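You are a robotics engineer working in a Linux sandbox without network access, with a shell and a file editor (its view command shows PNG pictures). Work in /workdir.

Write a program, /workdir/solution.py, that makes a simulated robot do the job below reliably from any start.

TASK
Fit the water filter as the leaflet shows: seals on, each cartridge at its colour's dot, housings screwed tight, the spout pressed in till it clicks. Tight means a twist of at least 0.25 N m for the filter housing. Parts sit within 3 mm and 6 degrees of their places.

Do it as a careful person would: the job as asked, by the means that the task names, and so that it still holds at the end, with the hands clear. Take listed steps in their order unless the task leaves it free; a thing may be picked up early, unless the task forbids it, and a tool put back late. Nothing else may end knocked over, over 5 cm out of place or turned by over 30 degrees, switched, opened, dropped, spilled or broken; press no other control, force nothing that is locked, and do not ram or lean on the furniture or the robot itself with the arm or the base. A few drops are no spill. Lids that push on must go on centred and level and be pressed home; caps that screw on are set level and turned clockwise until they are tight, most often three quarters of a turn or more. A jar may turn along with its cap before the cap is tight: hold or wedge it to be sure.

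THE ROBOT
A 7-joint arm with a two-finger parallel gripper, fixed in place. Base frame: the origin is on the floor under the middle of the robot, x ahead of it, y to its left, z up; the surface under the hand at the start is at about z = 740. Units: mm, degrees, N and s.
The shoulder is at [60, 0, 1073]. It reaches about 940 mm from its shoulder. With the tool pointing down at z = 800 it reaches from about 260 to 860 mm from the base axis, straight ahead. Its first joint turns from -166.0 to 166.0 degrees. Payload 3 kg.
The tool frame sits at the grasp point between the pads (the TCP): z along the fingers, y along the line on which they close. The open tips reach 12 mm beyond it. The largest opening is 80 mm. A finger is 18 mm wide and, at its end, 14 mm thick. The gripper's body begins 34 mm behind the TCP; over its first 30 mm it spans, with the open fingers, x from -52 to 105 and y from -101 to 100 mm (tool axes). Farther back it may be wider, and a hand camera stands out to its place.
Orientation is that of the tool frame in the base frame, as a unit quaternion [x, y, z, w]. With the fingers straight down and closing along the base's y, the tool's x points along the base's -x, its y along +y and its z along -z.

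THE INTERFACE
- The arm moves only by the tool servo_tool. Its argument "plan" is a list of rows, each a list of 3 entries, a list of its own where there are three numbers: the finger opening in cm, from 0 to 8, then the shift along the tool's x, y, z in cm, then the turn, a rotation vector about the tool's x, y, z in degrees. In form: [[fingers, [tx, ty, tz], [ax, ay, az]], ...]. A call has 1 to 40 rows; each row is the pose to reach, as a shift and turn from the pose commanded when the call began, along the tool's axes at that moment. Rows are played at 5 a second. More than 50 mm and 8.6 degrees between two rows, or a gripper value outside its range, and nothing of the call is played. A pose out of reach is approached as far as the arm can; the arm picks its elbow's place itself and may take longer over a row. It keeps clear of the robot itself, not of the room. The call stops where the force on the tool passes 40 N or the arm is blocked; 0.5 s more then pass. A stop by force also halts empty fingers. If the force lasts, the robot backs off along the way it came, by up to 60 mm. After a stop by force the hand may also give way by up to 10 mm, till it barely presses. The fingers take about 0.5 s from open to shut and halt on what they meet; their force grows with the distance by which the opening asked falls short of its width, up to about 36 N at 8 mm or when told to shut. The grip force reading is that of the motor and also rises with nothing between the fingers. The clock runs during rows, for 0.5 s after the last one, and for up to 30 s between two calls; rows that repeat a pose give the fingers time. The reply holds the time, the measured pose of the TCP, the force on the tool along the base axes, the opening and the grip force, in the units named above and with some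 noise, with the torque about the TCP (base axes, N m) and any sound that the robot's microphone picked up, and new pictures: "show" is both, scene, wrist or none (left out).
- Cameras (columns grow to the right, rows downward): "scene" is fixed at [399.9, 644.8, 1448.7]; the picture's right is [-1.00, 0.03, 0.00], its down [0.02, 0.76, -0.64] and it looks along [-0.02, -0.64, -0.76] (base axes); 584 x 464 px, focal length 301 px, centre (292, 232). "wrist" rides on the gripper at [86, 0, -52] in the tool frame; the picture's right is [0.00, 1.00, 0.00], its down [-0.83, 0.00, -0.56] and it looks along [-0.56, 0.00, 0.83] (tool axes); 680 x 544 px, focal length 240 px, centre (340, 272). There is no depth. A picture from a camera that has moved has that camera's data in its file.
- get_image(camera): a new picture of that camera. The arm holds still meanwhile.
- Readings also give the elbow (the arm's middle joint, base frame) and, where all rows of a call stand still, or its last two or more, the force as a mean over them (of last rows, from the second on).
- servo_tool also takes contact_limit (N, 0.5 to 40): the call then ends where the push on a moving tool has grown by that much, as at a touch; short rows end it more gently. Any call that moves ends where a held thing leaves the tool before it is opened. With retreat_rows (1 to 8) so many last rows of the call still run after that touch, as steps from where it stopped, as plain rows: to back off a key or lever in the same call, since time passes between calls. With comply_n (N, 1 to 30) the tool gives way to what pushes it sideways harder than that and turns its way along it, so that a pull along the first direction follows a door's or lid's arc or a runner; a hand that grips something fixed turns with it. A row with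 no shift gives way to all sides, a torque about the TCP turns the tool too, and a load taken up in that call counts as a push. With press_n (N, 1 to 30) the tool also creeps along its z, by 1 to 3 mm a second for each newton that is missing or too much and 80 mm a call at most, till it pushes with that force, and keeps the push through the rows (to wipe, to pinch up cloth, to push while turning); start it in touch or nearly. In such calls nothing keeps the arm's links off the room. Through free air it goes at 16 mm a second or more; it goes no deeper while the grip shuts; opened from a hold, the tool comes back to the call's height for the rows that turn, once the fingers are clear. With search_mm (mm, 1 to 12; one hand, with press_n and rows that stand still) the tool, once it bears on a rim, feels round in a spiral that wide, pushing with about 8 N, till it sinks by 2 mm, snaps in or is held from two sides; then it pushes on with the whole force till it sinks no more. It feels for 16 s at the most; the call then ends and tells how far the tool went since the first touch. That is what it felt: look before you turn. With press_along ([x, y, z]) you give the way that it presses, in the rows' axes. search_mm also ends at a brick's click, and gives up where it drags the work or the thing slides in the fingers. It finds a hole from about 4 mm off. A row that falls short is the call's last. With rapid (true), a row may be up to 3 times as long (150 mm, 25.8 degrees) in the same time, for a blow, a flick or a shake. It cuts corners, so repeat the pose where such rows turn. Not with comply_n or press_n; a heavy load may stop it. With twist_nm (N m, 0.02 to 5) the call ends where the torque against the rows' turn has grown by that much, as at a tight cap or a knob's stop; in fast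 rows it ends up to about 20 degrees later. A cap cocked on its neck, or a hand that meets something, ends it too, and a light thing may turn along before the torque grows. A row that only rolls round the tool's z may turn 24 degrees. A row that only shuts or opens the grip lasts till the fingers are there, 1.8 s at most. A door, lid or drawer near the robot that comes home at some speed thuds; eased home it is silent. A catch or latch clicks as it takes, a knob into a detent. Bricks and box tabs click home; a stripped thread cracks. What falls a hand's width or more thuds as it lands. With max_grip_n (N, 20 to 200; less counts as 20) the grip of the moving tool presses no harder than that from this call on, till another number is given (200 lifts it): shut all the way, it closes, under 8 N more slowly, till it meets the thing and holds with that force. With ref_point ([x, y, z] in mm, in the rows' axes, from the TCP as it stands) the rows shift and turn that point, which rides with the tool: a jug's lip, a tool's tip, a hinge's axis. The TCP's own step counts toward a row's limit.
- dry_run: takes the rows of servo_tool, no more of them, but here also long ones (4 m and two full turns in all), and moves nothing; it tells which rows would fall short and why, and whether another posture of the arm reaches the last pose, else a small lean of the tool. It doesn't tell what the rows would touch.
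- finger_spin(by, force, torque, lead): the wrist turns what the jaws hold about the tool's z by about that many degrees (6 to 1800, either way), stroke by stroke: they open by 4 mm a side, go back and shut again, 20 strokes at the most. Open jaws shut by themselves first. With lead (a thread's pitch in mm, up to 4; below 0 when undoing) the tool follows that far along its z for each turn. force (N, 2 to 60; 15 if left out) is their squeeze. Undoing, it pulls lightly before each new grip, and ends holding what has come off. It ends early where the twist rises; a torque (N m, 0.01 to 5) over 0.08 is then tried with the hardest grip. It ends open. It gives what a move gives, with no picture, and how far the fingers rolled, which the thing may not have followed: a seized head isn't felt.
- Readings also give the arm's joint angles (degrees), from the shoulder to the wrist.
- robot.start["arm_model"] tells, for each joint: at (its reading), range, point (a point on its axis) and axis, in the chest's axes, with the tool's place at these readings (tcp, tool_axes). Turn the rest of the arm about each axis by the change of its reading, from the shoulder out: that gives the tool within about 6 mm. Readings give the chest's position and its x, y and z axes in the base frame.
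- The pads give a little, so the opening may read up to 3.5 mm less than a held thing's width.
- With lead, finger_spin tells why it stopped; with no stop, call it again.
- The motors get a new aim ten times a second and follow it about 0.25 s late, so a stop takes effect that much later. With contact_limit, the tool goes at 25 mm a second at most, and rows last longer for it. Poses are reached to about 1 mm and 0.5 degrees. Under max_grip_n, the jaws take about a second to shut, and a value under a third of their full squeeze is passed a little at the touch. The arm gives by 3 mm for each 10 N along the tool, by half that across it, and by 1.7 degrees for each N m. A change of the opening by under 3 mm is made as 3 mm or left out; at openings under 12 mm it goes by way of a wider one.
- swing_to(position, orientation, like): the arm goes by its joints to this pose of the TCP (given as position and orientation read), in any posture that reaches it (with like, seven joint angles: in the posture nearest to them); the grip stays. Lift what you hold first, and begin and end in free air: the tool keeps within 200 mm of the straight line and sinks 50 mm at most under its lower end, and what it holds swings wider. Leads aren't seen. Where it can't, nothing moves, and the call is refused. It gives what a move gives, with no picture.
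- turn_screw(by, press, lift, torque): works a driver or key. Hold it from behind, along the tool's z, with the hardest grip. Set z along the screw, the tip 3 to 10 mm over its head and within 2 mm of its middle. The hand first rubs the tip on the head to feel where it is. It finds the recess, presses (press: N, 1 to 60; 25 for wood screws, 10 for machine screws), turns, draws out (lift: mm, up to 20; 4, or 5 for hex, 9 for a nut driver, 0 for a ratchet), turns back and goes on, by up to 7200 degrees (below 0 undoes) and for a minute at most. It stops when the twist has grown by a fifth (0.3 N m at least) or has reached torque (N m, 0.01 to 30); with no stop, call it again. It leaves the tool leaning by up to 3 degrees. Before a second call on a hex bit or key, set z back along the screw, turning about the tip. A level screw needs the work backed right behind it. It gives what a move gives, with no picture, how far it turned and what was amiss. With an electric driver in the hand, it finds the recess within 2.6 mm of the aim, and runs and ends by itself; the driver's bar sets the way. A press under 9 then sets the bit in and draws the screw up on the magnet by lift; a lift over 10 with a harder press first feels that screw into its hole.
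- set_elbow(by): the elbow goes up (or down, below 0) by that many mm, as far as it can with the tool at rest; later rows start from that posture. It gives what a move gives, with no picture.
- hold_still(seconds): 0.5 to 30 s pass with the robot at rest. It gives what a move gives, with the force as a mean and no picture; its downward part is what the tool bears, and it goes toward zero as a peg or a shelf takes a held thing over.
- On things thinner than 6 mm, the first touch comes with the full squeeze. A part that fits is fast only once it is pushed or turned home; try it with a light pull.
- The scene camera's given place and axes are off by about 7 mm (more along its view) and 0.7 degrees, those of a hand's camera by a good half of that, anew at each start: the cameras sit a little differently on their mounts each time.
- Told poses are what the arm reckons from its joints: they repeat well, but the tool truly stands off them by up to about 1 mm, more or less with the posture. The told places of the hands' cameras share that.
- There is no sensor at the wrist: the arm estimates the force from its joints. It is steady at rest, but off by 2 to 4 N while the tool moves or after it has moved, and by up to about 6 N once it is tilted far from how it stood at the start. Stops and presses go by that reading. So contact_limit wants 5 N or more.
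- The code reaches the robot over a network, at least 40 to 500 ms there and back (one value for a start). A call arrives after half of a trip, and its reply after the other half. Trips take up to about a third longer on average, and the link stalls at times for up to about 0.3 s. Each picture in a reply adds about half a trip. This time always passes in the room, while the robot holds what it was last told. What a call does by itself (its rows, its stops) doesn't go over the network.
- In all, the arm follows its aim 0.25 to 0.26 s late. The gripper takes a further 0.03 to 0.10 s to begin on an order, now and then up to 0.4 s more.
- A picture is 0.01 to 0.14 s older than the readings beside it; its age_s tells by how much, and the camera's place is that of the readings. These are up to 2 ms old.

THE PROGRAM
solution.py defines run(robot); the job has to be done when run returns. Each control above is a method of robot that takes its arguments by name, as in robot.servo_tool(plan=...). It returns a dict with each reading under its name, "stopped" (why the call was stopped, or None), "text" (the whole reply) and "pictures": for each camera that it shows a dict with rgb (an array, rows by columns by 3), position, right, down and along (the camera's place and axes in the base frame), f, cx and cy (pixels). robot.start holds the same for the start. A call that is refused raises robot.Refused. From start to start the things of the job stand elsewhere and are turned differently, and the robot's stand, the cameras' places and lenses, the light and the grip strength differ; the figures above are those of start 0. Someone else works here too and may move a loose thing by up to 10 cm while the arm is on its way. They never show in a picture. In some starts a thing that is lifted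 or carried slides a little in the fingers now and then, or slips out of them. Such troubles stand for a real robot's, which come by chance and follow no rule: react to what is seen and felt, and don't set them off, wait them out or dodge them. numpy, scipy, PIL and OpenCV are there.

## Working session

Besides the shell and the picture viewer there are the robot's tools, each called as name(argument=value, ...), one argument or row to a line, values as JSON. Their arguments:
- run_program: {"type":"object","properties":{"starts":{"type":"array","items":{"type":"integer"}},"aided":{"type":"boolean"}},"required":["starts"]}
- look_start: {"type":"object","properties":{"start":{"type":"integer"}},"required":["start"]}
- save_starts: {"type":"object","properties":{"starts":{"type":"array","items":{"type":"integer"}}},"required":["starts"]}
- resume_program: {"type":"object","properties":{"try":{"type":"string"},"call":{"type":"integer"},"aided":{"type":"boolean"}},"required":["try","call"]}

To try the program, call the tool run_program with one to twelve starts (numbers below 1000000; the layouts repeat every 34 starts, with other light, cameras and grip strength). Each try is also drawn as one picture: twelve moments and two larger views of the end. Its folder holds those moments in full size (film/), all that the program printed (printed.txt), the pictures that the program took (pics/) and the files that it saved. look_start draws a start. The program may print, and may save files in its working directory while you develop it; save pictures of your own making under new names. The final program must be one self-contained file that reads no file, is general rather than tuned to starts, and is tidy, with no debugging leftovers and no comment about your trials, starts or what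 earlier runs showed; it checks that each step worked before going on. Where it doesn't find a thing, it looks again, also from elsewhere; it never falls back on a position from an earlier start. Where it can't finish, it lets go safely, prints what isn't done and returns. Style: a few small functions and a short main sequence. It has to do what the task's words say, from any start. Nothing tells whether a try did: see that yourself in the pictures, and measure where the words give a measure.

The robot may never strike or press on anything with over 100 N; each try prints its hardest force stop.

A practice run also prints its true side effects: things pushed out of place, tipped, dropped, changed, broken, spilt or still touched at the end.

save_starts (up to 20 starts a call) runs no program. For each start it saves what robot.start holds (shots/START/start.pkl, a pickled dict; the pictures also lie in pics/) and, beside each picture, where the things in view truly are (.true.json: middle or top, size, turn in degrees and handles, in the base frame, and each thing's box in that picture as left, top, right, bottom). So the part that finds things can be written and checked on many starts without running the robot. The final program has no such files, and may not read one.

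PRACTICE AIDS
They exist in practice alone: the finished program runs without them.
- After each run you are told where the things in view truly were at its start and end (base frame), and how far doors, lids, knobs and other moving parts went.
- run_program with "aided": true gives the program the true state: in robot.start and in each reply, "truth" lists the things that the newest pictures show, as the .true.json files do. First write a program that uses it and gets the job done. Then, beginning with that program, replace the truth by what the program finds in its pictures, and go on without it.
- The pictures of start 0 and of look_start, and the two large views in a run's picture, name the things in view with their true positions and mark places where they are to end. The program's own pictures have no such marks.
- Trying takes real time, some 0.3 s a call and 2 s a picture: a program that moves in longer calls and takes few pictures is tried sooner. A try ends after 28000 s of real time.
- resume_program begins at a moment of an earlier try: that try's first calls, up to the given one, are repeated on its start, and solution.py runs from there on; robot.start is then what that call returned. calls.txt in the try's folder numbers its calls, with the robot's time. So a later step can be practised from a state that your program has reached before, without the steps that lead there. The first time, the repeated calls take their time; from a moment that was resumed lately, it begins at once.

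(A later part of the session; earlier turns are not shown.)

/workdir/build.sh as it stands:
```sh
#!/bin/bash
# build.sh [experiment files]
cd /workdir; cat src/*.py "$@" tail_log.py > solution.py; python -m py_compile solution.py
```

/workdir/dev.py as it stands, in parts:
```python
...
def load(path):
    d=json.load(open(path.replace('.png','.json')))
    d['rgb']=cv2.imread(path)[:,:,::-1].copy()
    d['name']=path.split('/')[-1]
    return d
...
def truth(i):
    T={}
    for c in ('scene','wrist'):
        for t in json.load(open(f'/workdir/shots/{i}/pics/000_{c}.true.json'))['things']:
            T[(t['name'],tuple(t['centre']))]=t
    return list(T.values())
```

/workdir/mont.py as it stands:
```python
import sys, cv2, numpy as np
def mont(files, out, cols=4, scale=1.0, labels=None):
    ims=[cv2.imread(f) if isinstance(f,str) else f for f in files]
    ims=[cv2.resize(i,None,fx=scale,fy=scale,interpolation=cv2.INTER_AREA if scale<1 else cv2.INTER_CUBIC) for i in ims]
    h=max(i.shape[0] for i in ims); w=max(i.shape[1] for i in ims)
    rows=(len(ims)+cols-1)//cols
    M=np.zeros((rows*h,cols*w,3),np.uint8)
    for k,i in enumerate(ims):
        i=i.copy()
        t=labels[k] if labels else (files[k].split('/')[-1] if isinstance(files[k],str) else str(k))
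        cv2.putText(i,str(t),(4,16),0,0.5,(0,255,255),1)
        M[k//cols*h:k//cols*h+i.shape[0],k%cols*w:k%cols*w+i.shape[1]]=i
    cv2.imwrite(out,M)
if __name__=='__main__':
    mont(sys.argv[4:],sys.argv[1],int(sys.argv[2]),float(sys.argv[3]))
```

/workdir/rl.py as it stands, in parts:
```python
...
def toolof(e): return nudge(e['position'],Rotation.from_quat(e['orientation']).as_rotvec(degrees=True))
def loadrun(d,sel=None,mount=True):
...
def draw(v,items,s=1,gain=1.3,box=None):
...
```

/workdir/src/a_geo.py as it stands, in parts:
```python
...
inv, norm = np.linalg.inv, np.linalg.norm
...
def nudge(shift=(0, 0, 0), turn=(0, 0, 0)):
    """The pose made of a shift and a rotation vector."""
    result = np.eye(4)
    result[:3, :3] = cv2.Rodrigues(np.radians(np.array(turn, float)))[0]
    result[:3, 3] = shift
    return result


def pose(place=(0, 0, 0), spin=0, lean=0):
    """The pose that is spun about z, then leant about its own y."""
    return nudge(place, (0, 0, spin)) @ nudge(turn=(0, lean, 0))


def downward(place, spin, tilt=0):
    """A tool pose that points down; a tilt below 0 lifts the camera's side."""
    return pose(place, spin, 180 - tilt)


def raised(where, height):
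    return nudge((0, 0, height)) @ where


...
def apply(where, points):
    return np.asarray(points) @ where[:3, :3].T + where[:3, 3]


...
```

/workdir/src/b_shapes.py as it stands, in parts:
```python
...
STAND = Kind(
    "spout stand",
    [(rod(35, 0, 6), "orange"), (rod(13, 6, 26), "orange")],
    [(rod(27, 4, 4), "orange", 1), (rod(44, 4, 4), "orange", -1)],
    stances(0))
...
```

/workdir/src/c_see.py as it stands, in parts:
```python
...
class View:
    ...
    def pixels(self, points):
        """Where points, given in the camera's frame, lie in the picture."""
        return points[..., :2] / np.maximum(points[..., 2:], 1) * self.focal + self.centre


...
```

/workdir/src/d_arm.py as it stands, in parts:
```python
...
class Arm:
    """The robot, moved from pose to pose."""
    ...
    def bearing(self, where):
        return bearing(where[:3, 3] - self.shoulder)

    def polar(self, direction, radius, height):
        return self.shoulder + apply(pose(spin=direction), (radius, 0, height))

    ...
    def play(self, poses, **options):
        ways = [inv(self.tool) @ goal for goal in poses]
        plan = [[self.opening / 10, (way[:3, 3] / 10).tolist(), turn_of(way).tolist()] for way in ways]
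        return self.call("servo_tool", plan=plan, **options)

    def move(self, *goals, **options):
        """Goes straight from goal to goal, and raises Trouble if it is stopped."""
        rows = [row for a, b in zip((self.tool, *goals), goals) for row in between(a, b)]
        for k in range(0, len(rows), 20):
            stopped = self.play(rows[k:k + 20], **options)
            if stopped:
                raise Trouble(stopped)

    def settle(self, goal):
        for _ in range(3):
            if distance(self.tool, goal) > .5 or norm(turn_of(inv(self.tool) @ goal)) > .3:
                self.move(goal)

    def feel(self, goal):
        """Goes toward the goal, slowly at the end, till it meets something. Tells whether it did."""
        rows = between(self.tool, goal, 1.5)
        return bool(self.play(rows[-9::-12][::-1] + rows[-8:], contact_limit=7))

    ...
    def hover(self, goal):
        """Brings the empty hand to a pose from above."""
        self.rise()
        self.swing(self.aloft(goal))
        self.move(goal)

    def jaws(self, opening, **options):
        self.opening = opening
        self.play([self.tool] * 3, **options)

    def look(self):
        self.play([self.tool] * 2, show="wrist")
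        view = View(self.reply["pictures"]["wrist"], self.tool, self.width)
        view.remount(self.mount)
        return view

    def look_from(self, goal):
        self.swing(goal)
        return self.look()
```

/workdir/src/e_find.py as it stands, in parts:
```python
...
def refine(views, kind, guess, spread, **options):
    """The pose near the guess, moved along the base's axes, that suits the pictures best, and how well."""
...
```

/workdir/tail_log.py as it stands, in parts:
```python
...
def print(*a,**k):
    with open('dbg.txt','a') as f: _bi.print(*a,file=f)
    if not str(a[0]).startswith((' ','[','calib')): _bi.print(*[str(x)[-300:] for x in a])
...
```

View /workdir/v/a.png

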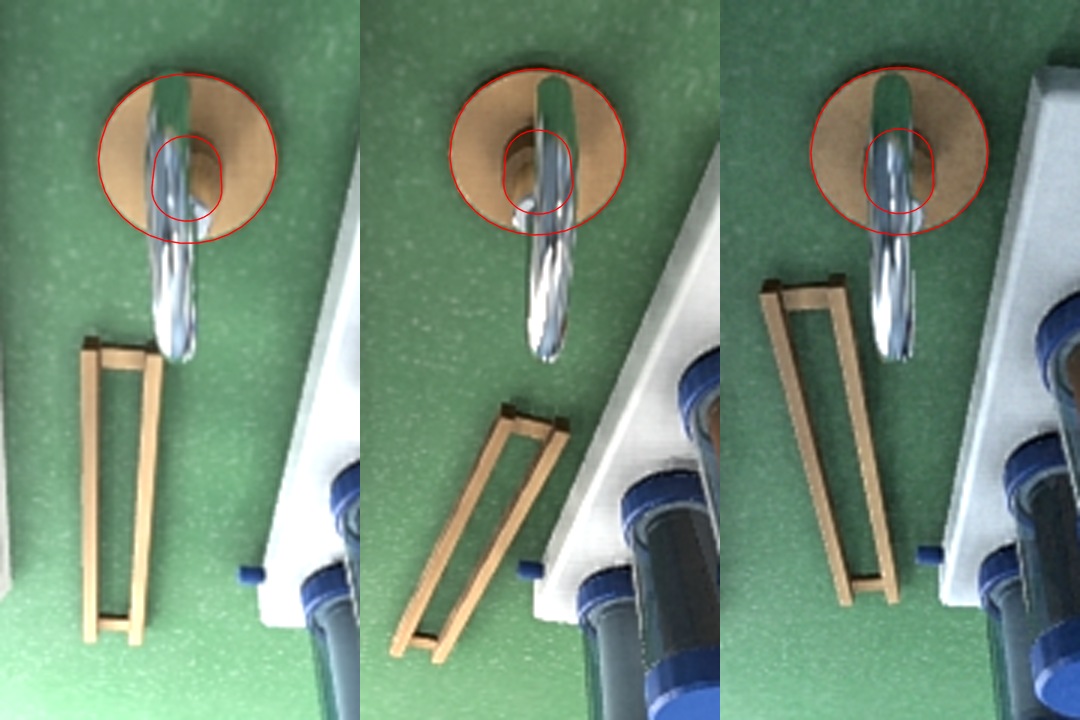

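```bash
cd /workdir && cat > t34.py <<'EOF'
from rl import *
ims=[]
for s in (5,9,10,6):
    L,V=loadrun('runs/019_start%d'%s,lambda k,n,N:n<32)
    t=[t for v in V for t in v.truth if 'stand' in t['name']][0]; sp=[t for v in V for t in v.truth if t['name'].endswith('spout')][0]
    w=pose((*t['centre'][:2],740)); ws=pose((*t['centre'][:2],747),sp['yaw']-90,1.3)
    vs=[]
    for v in V:
        p=apply(inv(v.camera),w[:3,3]+(0,0,20)); c=v.pixels(p).astype(int)
        if p[2]>50 and 60<c[0]<620 and 70<c[1]<380:
            r,sup=refine([v],STAND,w,(20,20,0,0,0,0)); d=w[:3,3]-v.camera[:3,3]
            vs.append((norm(p),v,c)); print(s,v.n,'dist %.0f el %.0f'%(norm(d),np.degrees(np.arcsin(-d[2]/norm(d)))),'err along view %.1f'%((r-w)[:2,3]@d[:2]/norm(d[:2])),round(sup,2),end=' | ')
    print()
    for _,v,c in sorted(vs,key=lambda a:a[0])[:2]:
        ims.append(draw(v,[(STAND,w)],3,box=(c[0]-55,c[1]-60,c[0]+55,c[1]+60)))
cv2.imwrite('v/a.png',np.vstack([np.hstack(ims[:4]),np.hstack(ims[4:8])]))
EOF
python t34.py
```

```text
5 2 dist 520 el 43 err along view 3.3 0.54 | 5 4 dist 389 el 40 err along view -2.2 0.69 | 5 6 dist 344 el 38 err along view -2.0 0.73 | 5 8 dist 329 el 50 err along view 1.8 0.55 | 5 10 dist 276 el 66 err along view -1.1 0.62 | 5 18 dist 401 el 66 err along view 0.2 0.88 | 5 20 dist 461 el 52 err along view 6.0 0.69 | 5 22 dist 537 el 39 err along view -1.0 0.48 | 5 24 dist 513 el 42 err along view 2.7 0.55 | 5 26 dist 603 el 34 err along view -2.0 0.62 | 
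9 2 dist 577 el 38 err along view 1.6 0.58 | 9 4 dist 405 el 39 err along view 0.8 0.74 | 9 6 dist 325 el 41 err along view 0.8 0.73 | 9 8 dist 318 el 53 err along view 4.5 0.6 | 9 12 dist 299 el 45 err along view -0.1 0.7 | 9 14 dist 281 el 64 err along view 0.1 0.7 | 9 18 dist 430 el 59 err along view 0.7 0.79 | 9 20 dist 436 el 58 err along view 3.4 0.7 | 9 22 dist 497 el 44 err along view 7.0 0.59 | 9 24 dist 493 el 44 err along view 7.0 0.56 | 
10 2 dist 461 el 50 err along view 3.8 0.59 | 10 4 dist 381 el 41 err along view 6.9 0.55 | 10 6 dist 314 el 42 err along view 1.9 0.61 | 10 8 dist 307 el 55 err along view 2.5 0.72 | 10 10 dist 260 el 74 err along view 1.5 0.89 | 10 12 dist 271 el 51 err along view 0.5 0.8 | 10 14 dist 263 el 72 err along view 0.4 0.93 | 10 16 dist 641 el 35 err along view 1.4 0.75 | 10 18 dist 418 el 61 err along view 1.6 0.87 | 10 20 dist 452 el 54 err along view 4.0 0.67 | 10 22 dist 477 el 46 err along view 5.8 0.49 | 10 24 dist 466 el 47 err along view 3.1 0.5 | 
6 6 dist 476 el 47 err along view 4.9 0.72 | 6 8 dist 424 el 36 err along view 7.6 0.64 | 6 10 dist 349 el 37 err along view 1.3 0.57 | 6 12 dist 328 el 50 err along view 3.6 0.61 | 6 18 dist 289 el 60 err along view -0.1 0.73 | 6 22 dist 447 el 55 err along view 2.0 0.76 | 6 24 dist 416 el 61 err along view 2.9 0.79 | 6 26 dist 477 el 46 err along view 5.1 0.64 | 6 28 dist 485 el 45 err along view 5.5 0.6 | 
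```

View /workdir/v/a.png

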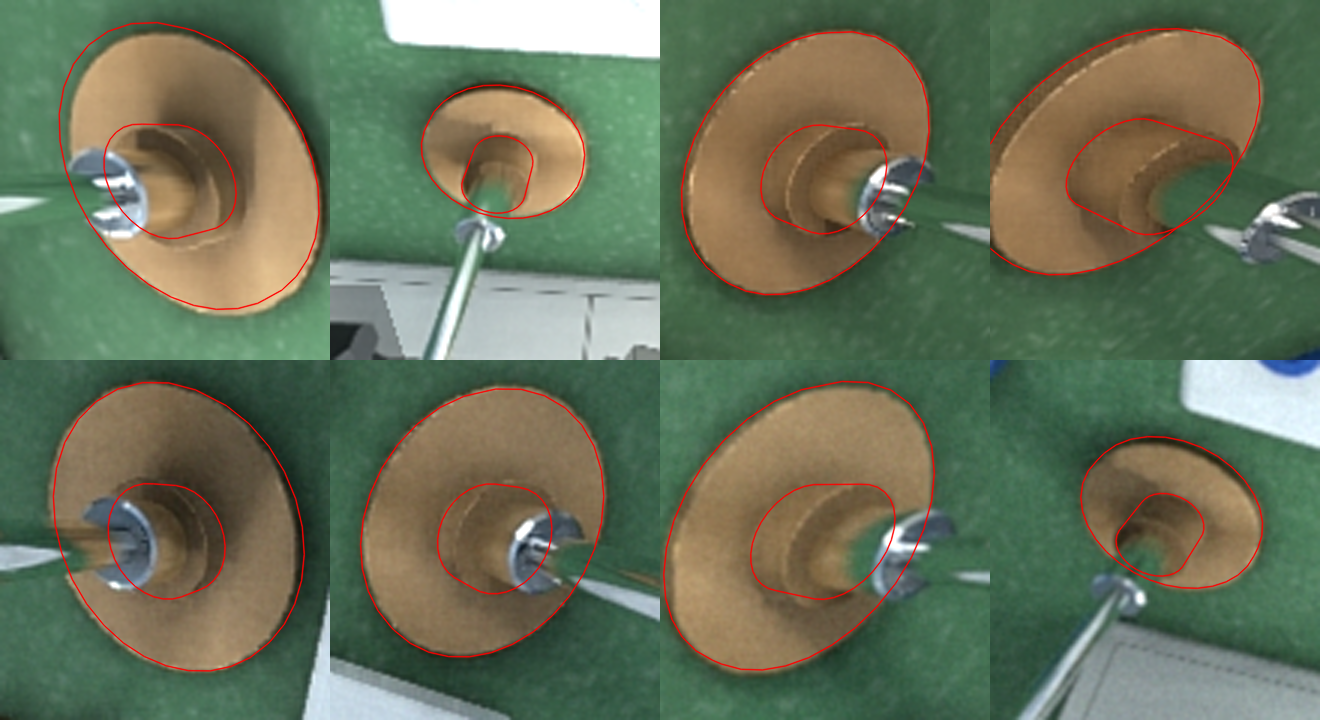

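```bash
cd /workdir && cat dev.py t10.py | head -70; ls shots | tr '\n' ' '; python -c "
import dev
for t in dev.truth(11).values() if isinstance(dev.truth(11),dict) else dev.truth(11): print(t)
" | cut -c1-200
```

```text
import json, glob, cv2, numpy as np
from scipy.spatial.transform import Rotation as Rot
from scipy.optimize import least_squares
def load(path):
    d=json.load(open(path.replace('.png','.json')))
    d['rgb']=cv2.imread(path)[:,:,::-1].copy()
    d['name']=path.split('/')[-1]
    return d
def pose(d,m=np.zeros(6)):
    R=Rot.from_matrix(np.column_stack([d['right'],d['down'],d['along']])).as_matrix()
    return np.array(d['position'])+R@m[:3], R@Rot.from_rotvec(m[3:6],degrees=True).as_matrix()
def proj(d,P,m=np.zeros(6)):
    c,R=pose(d,m); q=(np.asarray(P,float)-c)@R
    return q[...,:2]/q[...,2:]*d['f']+[d['cx'],d['cy']]
def ray(d,uv,m=np.zeros(6)):
    c,R=pose(d,m); uv=np.asarray(uv,float)
    q=np.concatenate([(uv-[d['cx'],d['cy']])/d['f'],np.ones(uv.shape[:-1]+(1,))],-1)@R.T
    return c,q/np.linalg.norm(q,axis=-1,keepdims=True)
def hit(d,uv,z,m=np.zeros(6)):
    c,q=ray(d,uv,m); return c+q*((z-c[2])/q[...,2:])
def tri(obs,m=np.zeros(6)):
    A=np.zeros((3,3));b=np.zeros(3)
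    for d,uv in obs:
        c,q=ray(d,uv,m); M=np.eye(3)-np.outer(q,q); A+=M; b+=M@c
    return np.linalg.solve(A,b)
def crop(d,box,s=4,gain=1.0,grid=10):
    x0,y0,x1,y1=box
    im=d['rgb'][y0:y1,x0:x1,::-1] if isinstance(d,dict) else d[y0:y1,x0:x1]
    im=cv2.resize(cv2.convertScaleAbs(im,alpha=gain),None,fx=s,fy=s,interpolation=cv2.INTER_CUBIC)
    return im
def gridcrop(d,box,s=5,gain=1.2,step=20):
    x0,y0,x1,y1=box
    im=crop(d,box,s,gain)
    for x in range((x0//step+1)*step,x1,step):
        X=int((x-x0+.5)*s); cv2.line(im,(X,0),(X,12),(0,255,255),1); cv2.putText(im,str(x),(X-12,26),0,.45,(0,255,255),1)
    for y in range((y0//step+1)*step,y1,step):
        Y=int((y-y0+.5)*s); cv2.line(im,(0,Y),(12,Y),(0,255,255),1); cv2.putText(im,str(y),(14,Y+4),0,.45,(0,255,255),1)
    return im

from scipy.ndimage import map_coordinates, gaussian_filter1d
ANG=np.linspace(0,2*np.pi,48,endpoint=False)
def lathe(prof,o=(0,0,0),R=np.eye(3)):
    P=np.concatenate([np.column_stack([r*np.cos(ANG),r*np.sin(ANG),np.full(len(ANG),z)]) for r,z in prof])
    return P@R.T+o
def hull_samples(uv,step=3):
    h=cv2.convexHull(uv.astype(np.float32),returnPoints=False).ravel()
    i,j=h,np.roll(h,-1); e=uv[j]-uv[i]; l=np.linalg.norm(e,axis=1)+1e-9
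    cum=np.r_[0,np.cumsum(l)]; n=int(np.clip(cum[-1]/step,12,120)); s=(np.arange(n)+.5)*cum[-1]/n
    k=np.searchsorted(cum,s)-1; t=(s-cum[k])/l[k]
    nr=np.column_stack([e[k,1],-e[k,0]])/l[k,None]
    p=uv[i[k]]*(1-t[:,None])+uv[j[k]]*t[:,None]
    nr*=np.sign(np.sum(nr*(p-uv[h].mean(0)),1))[:,None]
    return i[k],j[k],t,p,nr
def chan(c,kind):
    r,g,b=c[...,0],c[...,1],c[...,2]; s=r+g+b+30
    return {'blue':(b-(r+g)/2)/s*3,'orange':(r-(b+g)/2)/s*3,'dark':-np.log(s)*.5,'light':np.log(s)*.5,'ng':((r+b)/2-g)/s*4}[kind]
def edges(v,p,nr,kind,reach):
    if 'f32' not in v: v['f32']=v['rgb'].astype(np.float32)
    s=np.arange(-reach-3,reach+3.01,.5)
    q=(p[:,None]+nr[:,None]*s[None,:,None]-.5).astype(np.float32)
    c=cv2.remap(v['f32'],q[...,0],q[...,1],cv2.INTER_LINEAR,borderMode=cv2.BORDER_REPLICATE)
    g=np.linalg.norm(gaussian_filter1d(c,1.2,axis=1,order=1),axis=2)
    k=chan(gaussian_filter1d(c,1.2,axis=1),kind)
    d=np.zeros_like(k); d[:,4:-4]=k[:,:-8]-k[:,8:]
    pk=np.zeros_like(g,bool); pk[:,6:-6]=((g>=np.roll(g,1,1))&(g>np.roll(g,-1,1)))[:,6:-6]
    sc=pk*np.clip(d,0,None)*np.sqrt(g)
    b=sc.argmax(1); r=np.arange(len(p)); b1=np.clip(b,1,len(s)-2)
    off=(g[r,b1-1]-g[r,b1+1])/(2*(g[r,b1-1]-2*g[r,b1]+g[r,b1+1])-1e-9)
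    ok=(sc[r,b]>0)&(d[r,b]>.08)&(p[:,0]>8)&(p[:,0]<672)&(p[:,1]>8)&(p[:,1]<490)&~((p[:,1]>345)&(abs(p[:,0]-340)>75))
    return p+nr*(s[b]+.5*np.clip(off,-1,1))[:,None],ok
0 1 10 11 12 13 14 15 16 17 18 19 2 20 21 22 23 24 25 26 27 28 29 3 30 31 32 33 4 5 6 7 8 9 {'name': 'black seal', 'centre': [846.0, -197.0, 754.0], 'size': [54.0, 54.0, 4.0], 'yaw': -128.0, 'tilt': 0, 'foot_top_z': [752.0, 756.0], 'box': [276, 359, 299, 374]}
{'name': 'white cartridge', 'centre': [833.0, 28.0, 775.0], 'size': [35.0, 35.0, 70.0], 'yaw': 25.0, 'tilt': 0, 'foot_top_z': [740.0, 810.0], 'box': [374, 354, 394, 390]}
{'name': 'black seal', 'centre': [797.0, -260.0, 754.0], 'size': [54.0, 54.0, 4.0], 'yaw': -128.0, 'tilt': 0, 'foot_top_z': [752.0, 756.0], 'box': [252, 345, 269, 362]}
{'name': 'black cartridge', 'centre': [848.0, -98.0, 775.0], 'size': [35.0, 35.0, 70.0], 'yaw': -129.0, 'tilt': 0, 'foot_top_z': [740.0, 810.0], 'box': [320, 358, 336, 394]}
{'name': 'black seal', 'centre': [747.0, -323.0, 754.0], 'size': [54.0, 54.0, 4.0], 'yaw': -128.0, 'tilt': 0, 'foot_top_z': [752.0, 756.0], 'box': [210, 330, 237, 343]}
{'name': 'orange cartridge', 'centre': [671.0, 19.0, 775.0], 'size': [35.0, 35.0, 70.0], 'yaw': 52.0, 'tilt': 0, 'foot_top_z': [740.0, 810.0], 'box': [376, 302, 400, 341]}
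{'name': 'filter housing', 'centre': [509.0, -252.0, 767.0], 'size': [56.0, 56.0, 100.0], 'yaw': -121.0, 'tilt': 91, 'foot_top_z': [738.0, 796.0], 'box': [181, 213, 262, 273]}
{'name': 'filter housing', 'centre': [394.0, -408.0, 767.0], 'size': [56.0, 56.0, 100.0], 'yaw': -84.0, 'tilt': 91, 'foot_top_z': [738.0, 796.0], 'box': [18, 135, 135, 190]}
{'name': 'filter housing', 'centre': [562.0, -477.0, 790.0], 'size': [56.0, 56.0, 100.0], 'yaw': -118.0, 'tilt': 0, 'foot_top_z': [740.0, 840.0], 'box': [36, 250, 129, 313]}
{'name': 'spout', 'centre': [642.0, -419.0, 818.0], 'size': [18.0, 74.0, 141.0], 'yaw': -47.0, 'tilt': 1, 'foot_top_z': [746.0, 889.0], 'box': [83, 313, 174, 365]}
```

```bash
cd /workdir && python - <<'EOF'
import dev,pickle,glob,numpy as np
for i in range(34):
    T=dev.truth(i); names=[t['name'] for t in T]
    miss=[n for n,c in (('black seal',3),('filter housing',3),('spout',1),('spout stand',1),('seal rest',1),('white cartridge',1),('black cartridge',1),('orange cartridge',1)) if sum(x==n for x in names)<c]
    if miss: print(i,miss)
print(set(names)); print([t for t in T if 'head' in t['name'] or 'leaf' in t['name'] or 'rest' in t['name']])
EOF
cat t10.py | head -30; cat lay.py | head -40; sed -n '/def truth/,/^def /p' dev.py
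```

```text
0 ['spout stand', 'seal rest']
1 ['spout stand', 'seal rest']
2 ['spout stand', 'seal rest']
3 ['spout stand', 'seal rest']
4 ['spout stand']
5 ['spout stand', 'seal rest']
6 ['spout stand', 'seal rest']
7 ['spout stand', 'seal rest']
8 ['spout stand', 'seal rest']
9 ['spout stand', 'seal rest']
11 ['spout stand', 'seal rest']
12 ['spout stand', 'seal rest']
13 ['spout stand', 'seal rest']
14 ['spout stand', 'seal rest']
16 ['spout stand']
17 ['spout stand', 'seal rest']
18 ['spout stand', 'seal rest']
19 ['spout stand', 'seal rest']
20 ['spout stand']
21 ['spout stand', 'seal rest']
22 ['spout stand', 'seal rest']
23 ['seal rest']
24 ['spout stand']
25 ['spout stand', 'seal rest']
26 ['seal rest']
27 ['spout stand', 'seal rest']
28 ['spout stand', 'seal rest']
29 ['spout stand', 'seal rest']
30 ['spout stand', 'seal rest']
31 ['spout stand', 'seal rest']
32 ['spout stand', 'seal rest']
33 ['spout stand', 'seal rest']
{'spout', 'black cartridge', 'filter housing', 'black seal', 'white cartridge', 'orange cartridge'}
[]
from rl import *
import rl
def bench_of(L,V):
    b=Bench.__new__(Bench); H=L['state']['head']; wide=V[-6:]
    b.head=Thing(HEAD,H); b.dots=read_dots(V[-12:-6],H); b.edges=table_edges(wide,H)
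    b.leaflet=Thing(LEAFLET, next(search(wide, LEAFLET, H @ nudge((0, 240, 0)), 160))[1]); b.fitted=[]; b.update(wide)
    a=Arm.__new__(Arm)
    class R: start=L['start']
    b.arm=Arm(R); b.arm.note(L['log'][-1])
    return b
def check(b,T):
    out=''
    for th in b.loose:
        k=th.kind.name; w=th.pose
        c=apply(w,(28,0,71.3)) if k=='spout' else w[:3,3]+(0,0,{'spout stand':14,'seal rest':6}.get(k,0))
        tt=[t for t in T if t['name'].endswith(k) and norm(c-t['centre'])<15]
        if not tt: out+=' ??%s%s'%(k,c); continue
        e='%.1f'%norm(c-tt[0]['centre'])
        if k=='housing' and tt[0]['tilt']>45: e+='/%.0f'%((bearing(w[:3,2])-tt[0]['yaw']+180)%360-180)
        if k=='spout': e+='/%.0f'%((bearing(w[:3,0])+90-tt[0]['yaw']+180)%360-180)
        out+=' %s:%s'%(k[:2]+k[-1],e)
    return out
if __name__=='__main__':
  for d in sorted(glob.glob(sys.argv[1])):
    L,V=loadrun(d); V=V[-12:]; t0=time.time()
    T={ (t['name'],tuple(t['centre'])):t for v in V for t in v.truth}.values()
    b=bench_of(L,V); print(d[9:],len(b.loose),[x[0] for x in b.dots],(inv(b.head.pose)@b.leaflet.pose)[:2,3],check(b,T),'%.1fs'%(time.time()-t0))
from dev import *
import pickle
im=np.full((1000,1300,3),255,np.uint8)
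col={'seal':(0,0,0),'cart':(0,140,255),'hous':(255,0,0),'spou':(0,160,0),'leaf':(0,0,255)}
for i in range(34):
    T=truth(i); S=np.array([t['centre'] for t in T if 'seal' in t['name']])
    s=pickle.load(open(f'shots/{i}/start.pkl','rb')); p=np.array(s['position'])
    if not len(S): print(i,'no seals'); continue
    c=S.mean(0); az=np.arctan2(c[1],c[0]-60)
    print(i,len(T),len(S),'az %.0f r %.0f start az %.0f r %.0f z %.0f'%(np.degrees(az),np.hypot(c[0]-60,c[1]),np.degrees(np.arctan2(p[1],p[0]-60)),np.hypot(p[0]-60,p[1]),p[2]),[ (t['name'],t['centre']) for t in T if not any(k in t['name'] for k in ('seal','cartridge','housing','spout'))],end=' | ' if i%2==0 else '\n')
    R=Rot.from_euler('z',-az).as_matrix()
    for t in T:
        q=R@(np.array(t['centre'])-[60,0,0])
        for k in col:
            if k in t['name']: cv2.circle(im,(int(650-q[1]),int(980-q[0])),5,col[k],-1)
for r in range(200,1000,100): cv2.circle(im,(650,980),r,(200,200,200),1)
cv2.imwrite('v/a.png',cv2.resize(im,None,fx=.6,fy=.6,interpolation=cv2.INTER_AREA))
def truth(i):
    T={}
    for c in ('scene','wrist'):
        for t in json.load(open(f'/workdir/shots/{i}/pics/000_{c}.true.json'))['things']:
            T[(t['name'],tuple(t['centre']))]=t
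    return list(T.values())
```

```bash
cd /workdir && cat > t35.py <<'EOF'
from rl import *
L=pickle.load(open('runs/019_start11/log.pkl','rb'))['log']
for n in range(262,273):
    e=L[n-1]; T=toolof(e); h=[t for t in e['truth'] if t['name'].endswith('housing') and t['centre'][1]<-380]
    print(n,e['call'],len(e['args'].get('plan',[])),T[:3,3],T[:3,2],T[:3,0],e['width'],e['force'],[(t['centre'],t['tilt']) for t in h])
EOF
python t35.py
```

```text
262 servo_tool 1 [ 395.6 -422.   920.2] [ 0.34  0.61 -0.72] [-0.37 -0.62 -0.69] 53.1 [1.7, -2.5, -0.6] [([395.0, -423.0, 881.0], 1)]
263 servo_tool 1 [ 396.  -423.7  920.2] [ 0.34  0.61 -0.72] [-0.38 -0.61 -0.7 ] 53.1 [1.6, -3.4, -0.2] [([395.0, -424.0, 881.0], 1)]
264 servo_tool 1 [ 395.6 -423.1  921.4] [ 0.34  0.6  -0.72] [-0.37 -0.62 -0.69] 53.1 [1.5, -2.3, -1.0] [([395.0, -424.0, 882.0], 1)]
265 servo_tool 13 [ 395.3 -422.3  830.2] [ 0.34  0.61 -0.72] [-0.37 -0.61 -0.7 ] 53.1 [2.5, -1.9, 1.7] [([395.0, -423.0, 791.0], 1)]
266 servo_tool 3 [ 395.4 -422.3  830.2] [ 0.34  0.61 -0.72] [-0.37 -0.61 -0.7 ] 69.1 [2.8, -2.0, 1.1] [([394.0, -423.0, 790.0], 0)]
267 servo_tool 2 [ 369.8 -468.   884.8] [ 0.34  0.61 -0.72] [-0.37 -0.61 -0.7 ] 69.1 [1.6, -2.3, 0.6] [([394.0, -423.0, 790.0], 0)]
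268 servo_tool 2 [ 369.3 -467.9  958.2] [ 0.34  0.61 -0.72] [-0.38 -0.61 -0.7 ] 80.0 [1.1, -2.8, 2.1] [([394.0, -423.0, 790.0], 0)]
269 swing_to 0 [ 395.6 -423.2  960.5] [ 0.  0. -1.] [-1.  0. -0.] 80.0 [1.5, -1.3, 0.9] [([394.0, -423.0, 790.0], 0)]
270 servo_tool 2 [ 395.3 -422.8  903.5] [ 0.  0. -1.] [-1.  0. -0.] 80.0 [1.5, -1.1, 0.7] [([392.0, -429.0, 790.0], 0)]
271 servo_tool 2 [ 395.2 -422.8  903.6] [ 0.  0. -1.] [-1.  0. -0.] 80.0 [1.3, -1.2, 0.4] [([380.0, -469.0, 767.0], 91)]
272 servo_tool 2 [ 395.2 -422.8  903.6] [ 0.  0. -1.] [-1.  0. -0.] 80.0 [1.4, -1.3, 0.4] [([380.0, -469.0, 767.0], 91)]
```

```bash
cd /workdir && cat > x_stick.py <<'EOF'

def experiment(robot):
    arm = Arm(robot)
    def seals(): return [t for t in arm.reply['truth'] if t['name'].endswith('seal')]
    c0 = np.mean([t['centre'] for t in seals()], 0)
    arm.look_from(downward(arm.polar(bearing(c0 - arm.shoulder), 620, 1000), bearing(c0 - arm.shoulder)))
    rest = [t for t in arm.reply['truth'] if t['name'].endswith('rest')][0]
    c0 = np.array(rest['centre'], float)
    def ring(): return min(seals(), key=lambda t: norm(np.array(t['centre'])[:2] - c0[:2]))
    spin = min((rest['yaw'] + 90, rest['yaw'] - 90), key=lambda s: pose(spin=s)[:3, 0] @ c0)
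    arm.opening = 20
    arm.hover(pose(ring()['centre'], spin) @ nudge((0, 24.5, 0)) @ downward((0, 0, 60), 0))
    arm.look()
    rng = np.random.default_rng(int(abs(c0[1])))
    for cycle, (tilt, deep) in product(range(12), [(0, 3), (0, 1), (15, 3), (25, 3), (25, 5)]):
        c = np.array(ring()['centre'], float); c[2] = 754
        t = np.radians(tilt)
        grip = nudge((0, 24.5, 0)) @ downward((0, 0, 12 * np.cos(t) + 9 * np.sin(t) - deep), 0, -tilt)
        tool = pose(c, spin) @ grip
        arm.opening = 20
        arm.move(raised(tool, 15), tool); arm.settle(tool)
        arm.jaws(0, max_grip_n=20); w = arm.width
        arm.play([raised(tool, 10), raised(tool, 20)] + [raised(tool, 20)] * 2)
        r1 = ring(); rel = apply(inv(pose(c, spin)), r1['centre'])
        down = pose(c + (*(c0[:2] - c[:2]).clip(-1, 1), 0), spin + rng.uniform(2, 9)) @ grip
        back = raised(down, 5)
        arm.play([raised(tool, 10), back, back])
        arm.opening = 12
        out = nudge((arm.tool[:3, 3] - c) * (1, 1, 0) / 8) @ arm.tool
        arm.play([out] * 4 + [raised(out, 8), raised(out, 16)])
        r2 = ring()
        print('  cyc', tilt, deep, 'w', w, 'lifted', r1['centre'][2] - 754, r1['tilt'], 'after', r2['centre'][2] - 754, r2['tilt'], 'rel', *rel[:2].round(1))
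        if r2['centre'][2] > 760:
            for k in range(3):
                arm.feel(raised(nudge((0, 0, down[2, 3] - out[2, 3])) @ out, -2.5 - k))
                arm.move(raised(out, 16)); print('  remedy', k, ring()['centre'][2] - 754)
                if ring()['centre'][2] < 760: break
            else: return
        if abs(ring()['centre'][2] - 754) > 1: return
EOF
./build.sh x_stick.py; python - <<'EOF'
import dev,numpy as np
for i in range(34):
    T=dev.truth(i); S=np.array([t['centre'] for t in T if 'seal' in t['name'] and 'rest' not in t['name']]); c=S.mean(0)
    o=min(np.linalg.norm(np.array(t['centre'])[:2]-c[:2]) for t in T if 'seal' not in t['name'])
    print(i,'r%.0f o%.0f'%(np.hypot(c[0]-60,c[1]),o),end=' | ')
EOF
```

```text
0 r723 o208 | 1 r734 o174 | 2 r774 o226 | 3 r761 o174 | 4 r727 o197 | 5 r769 o250 | 6 r716 o201 | 7 r737 o202 | 8 r714 o235 | 9 r778 o129 | 10 r722 o178 | 11 r781 o170 | 12 r756 o142 | 13 r780 o219 | 14 r756 o199 | 15 r678 o186 | 16 r689 o167 | 17 r775 o115 | 18 r707 o141 | 19 r732 o210 | 20 r717 o190 | 21 r720 o216 | 22 r750 o235 | 23 r782 o191 | 24 r732 o175 | 25 r797 o155 | 26 r792 o171 | 27 r761 o217 | 28 r749 o203 | 29 r736 o182 | 30 r794 o174 | 31 r767 o173 | 32 r745 o177 | 33 r690 o214 | 
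```

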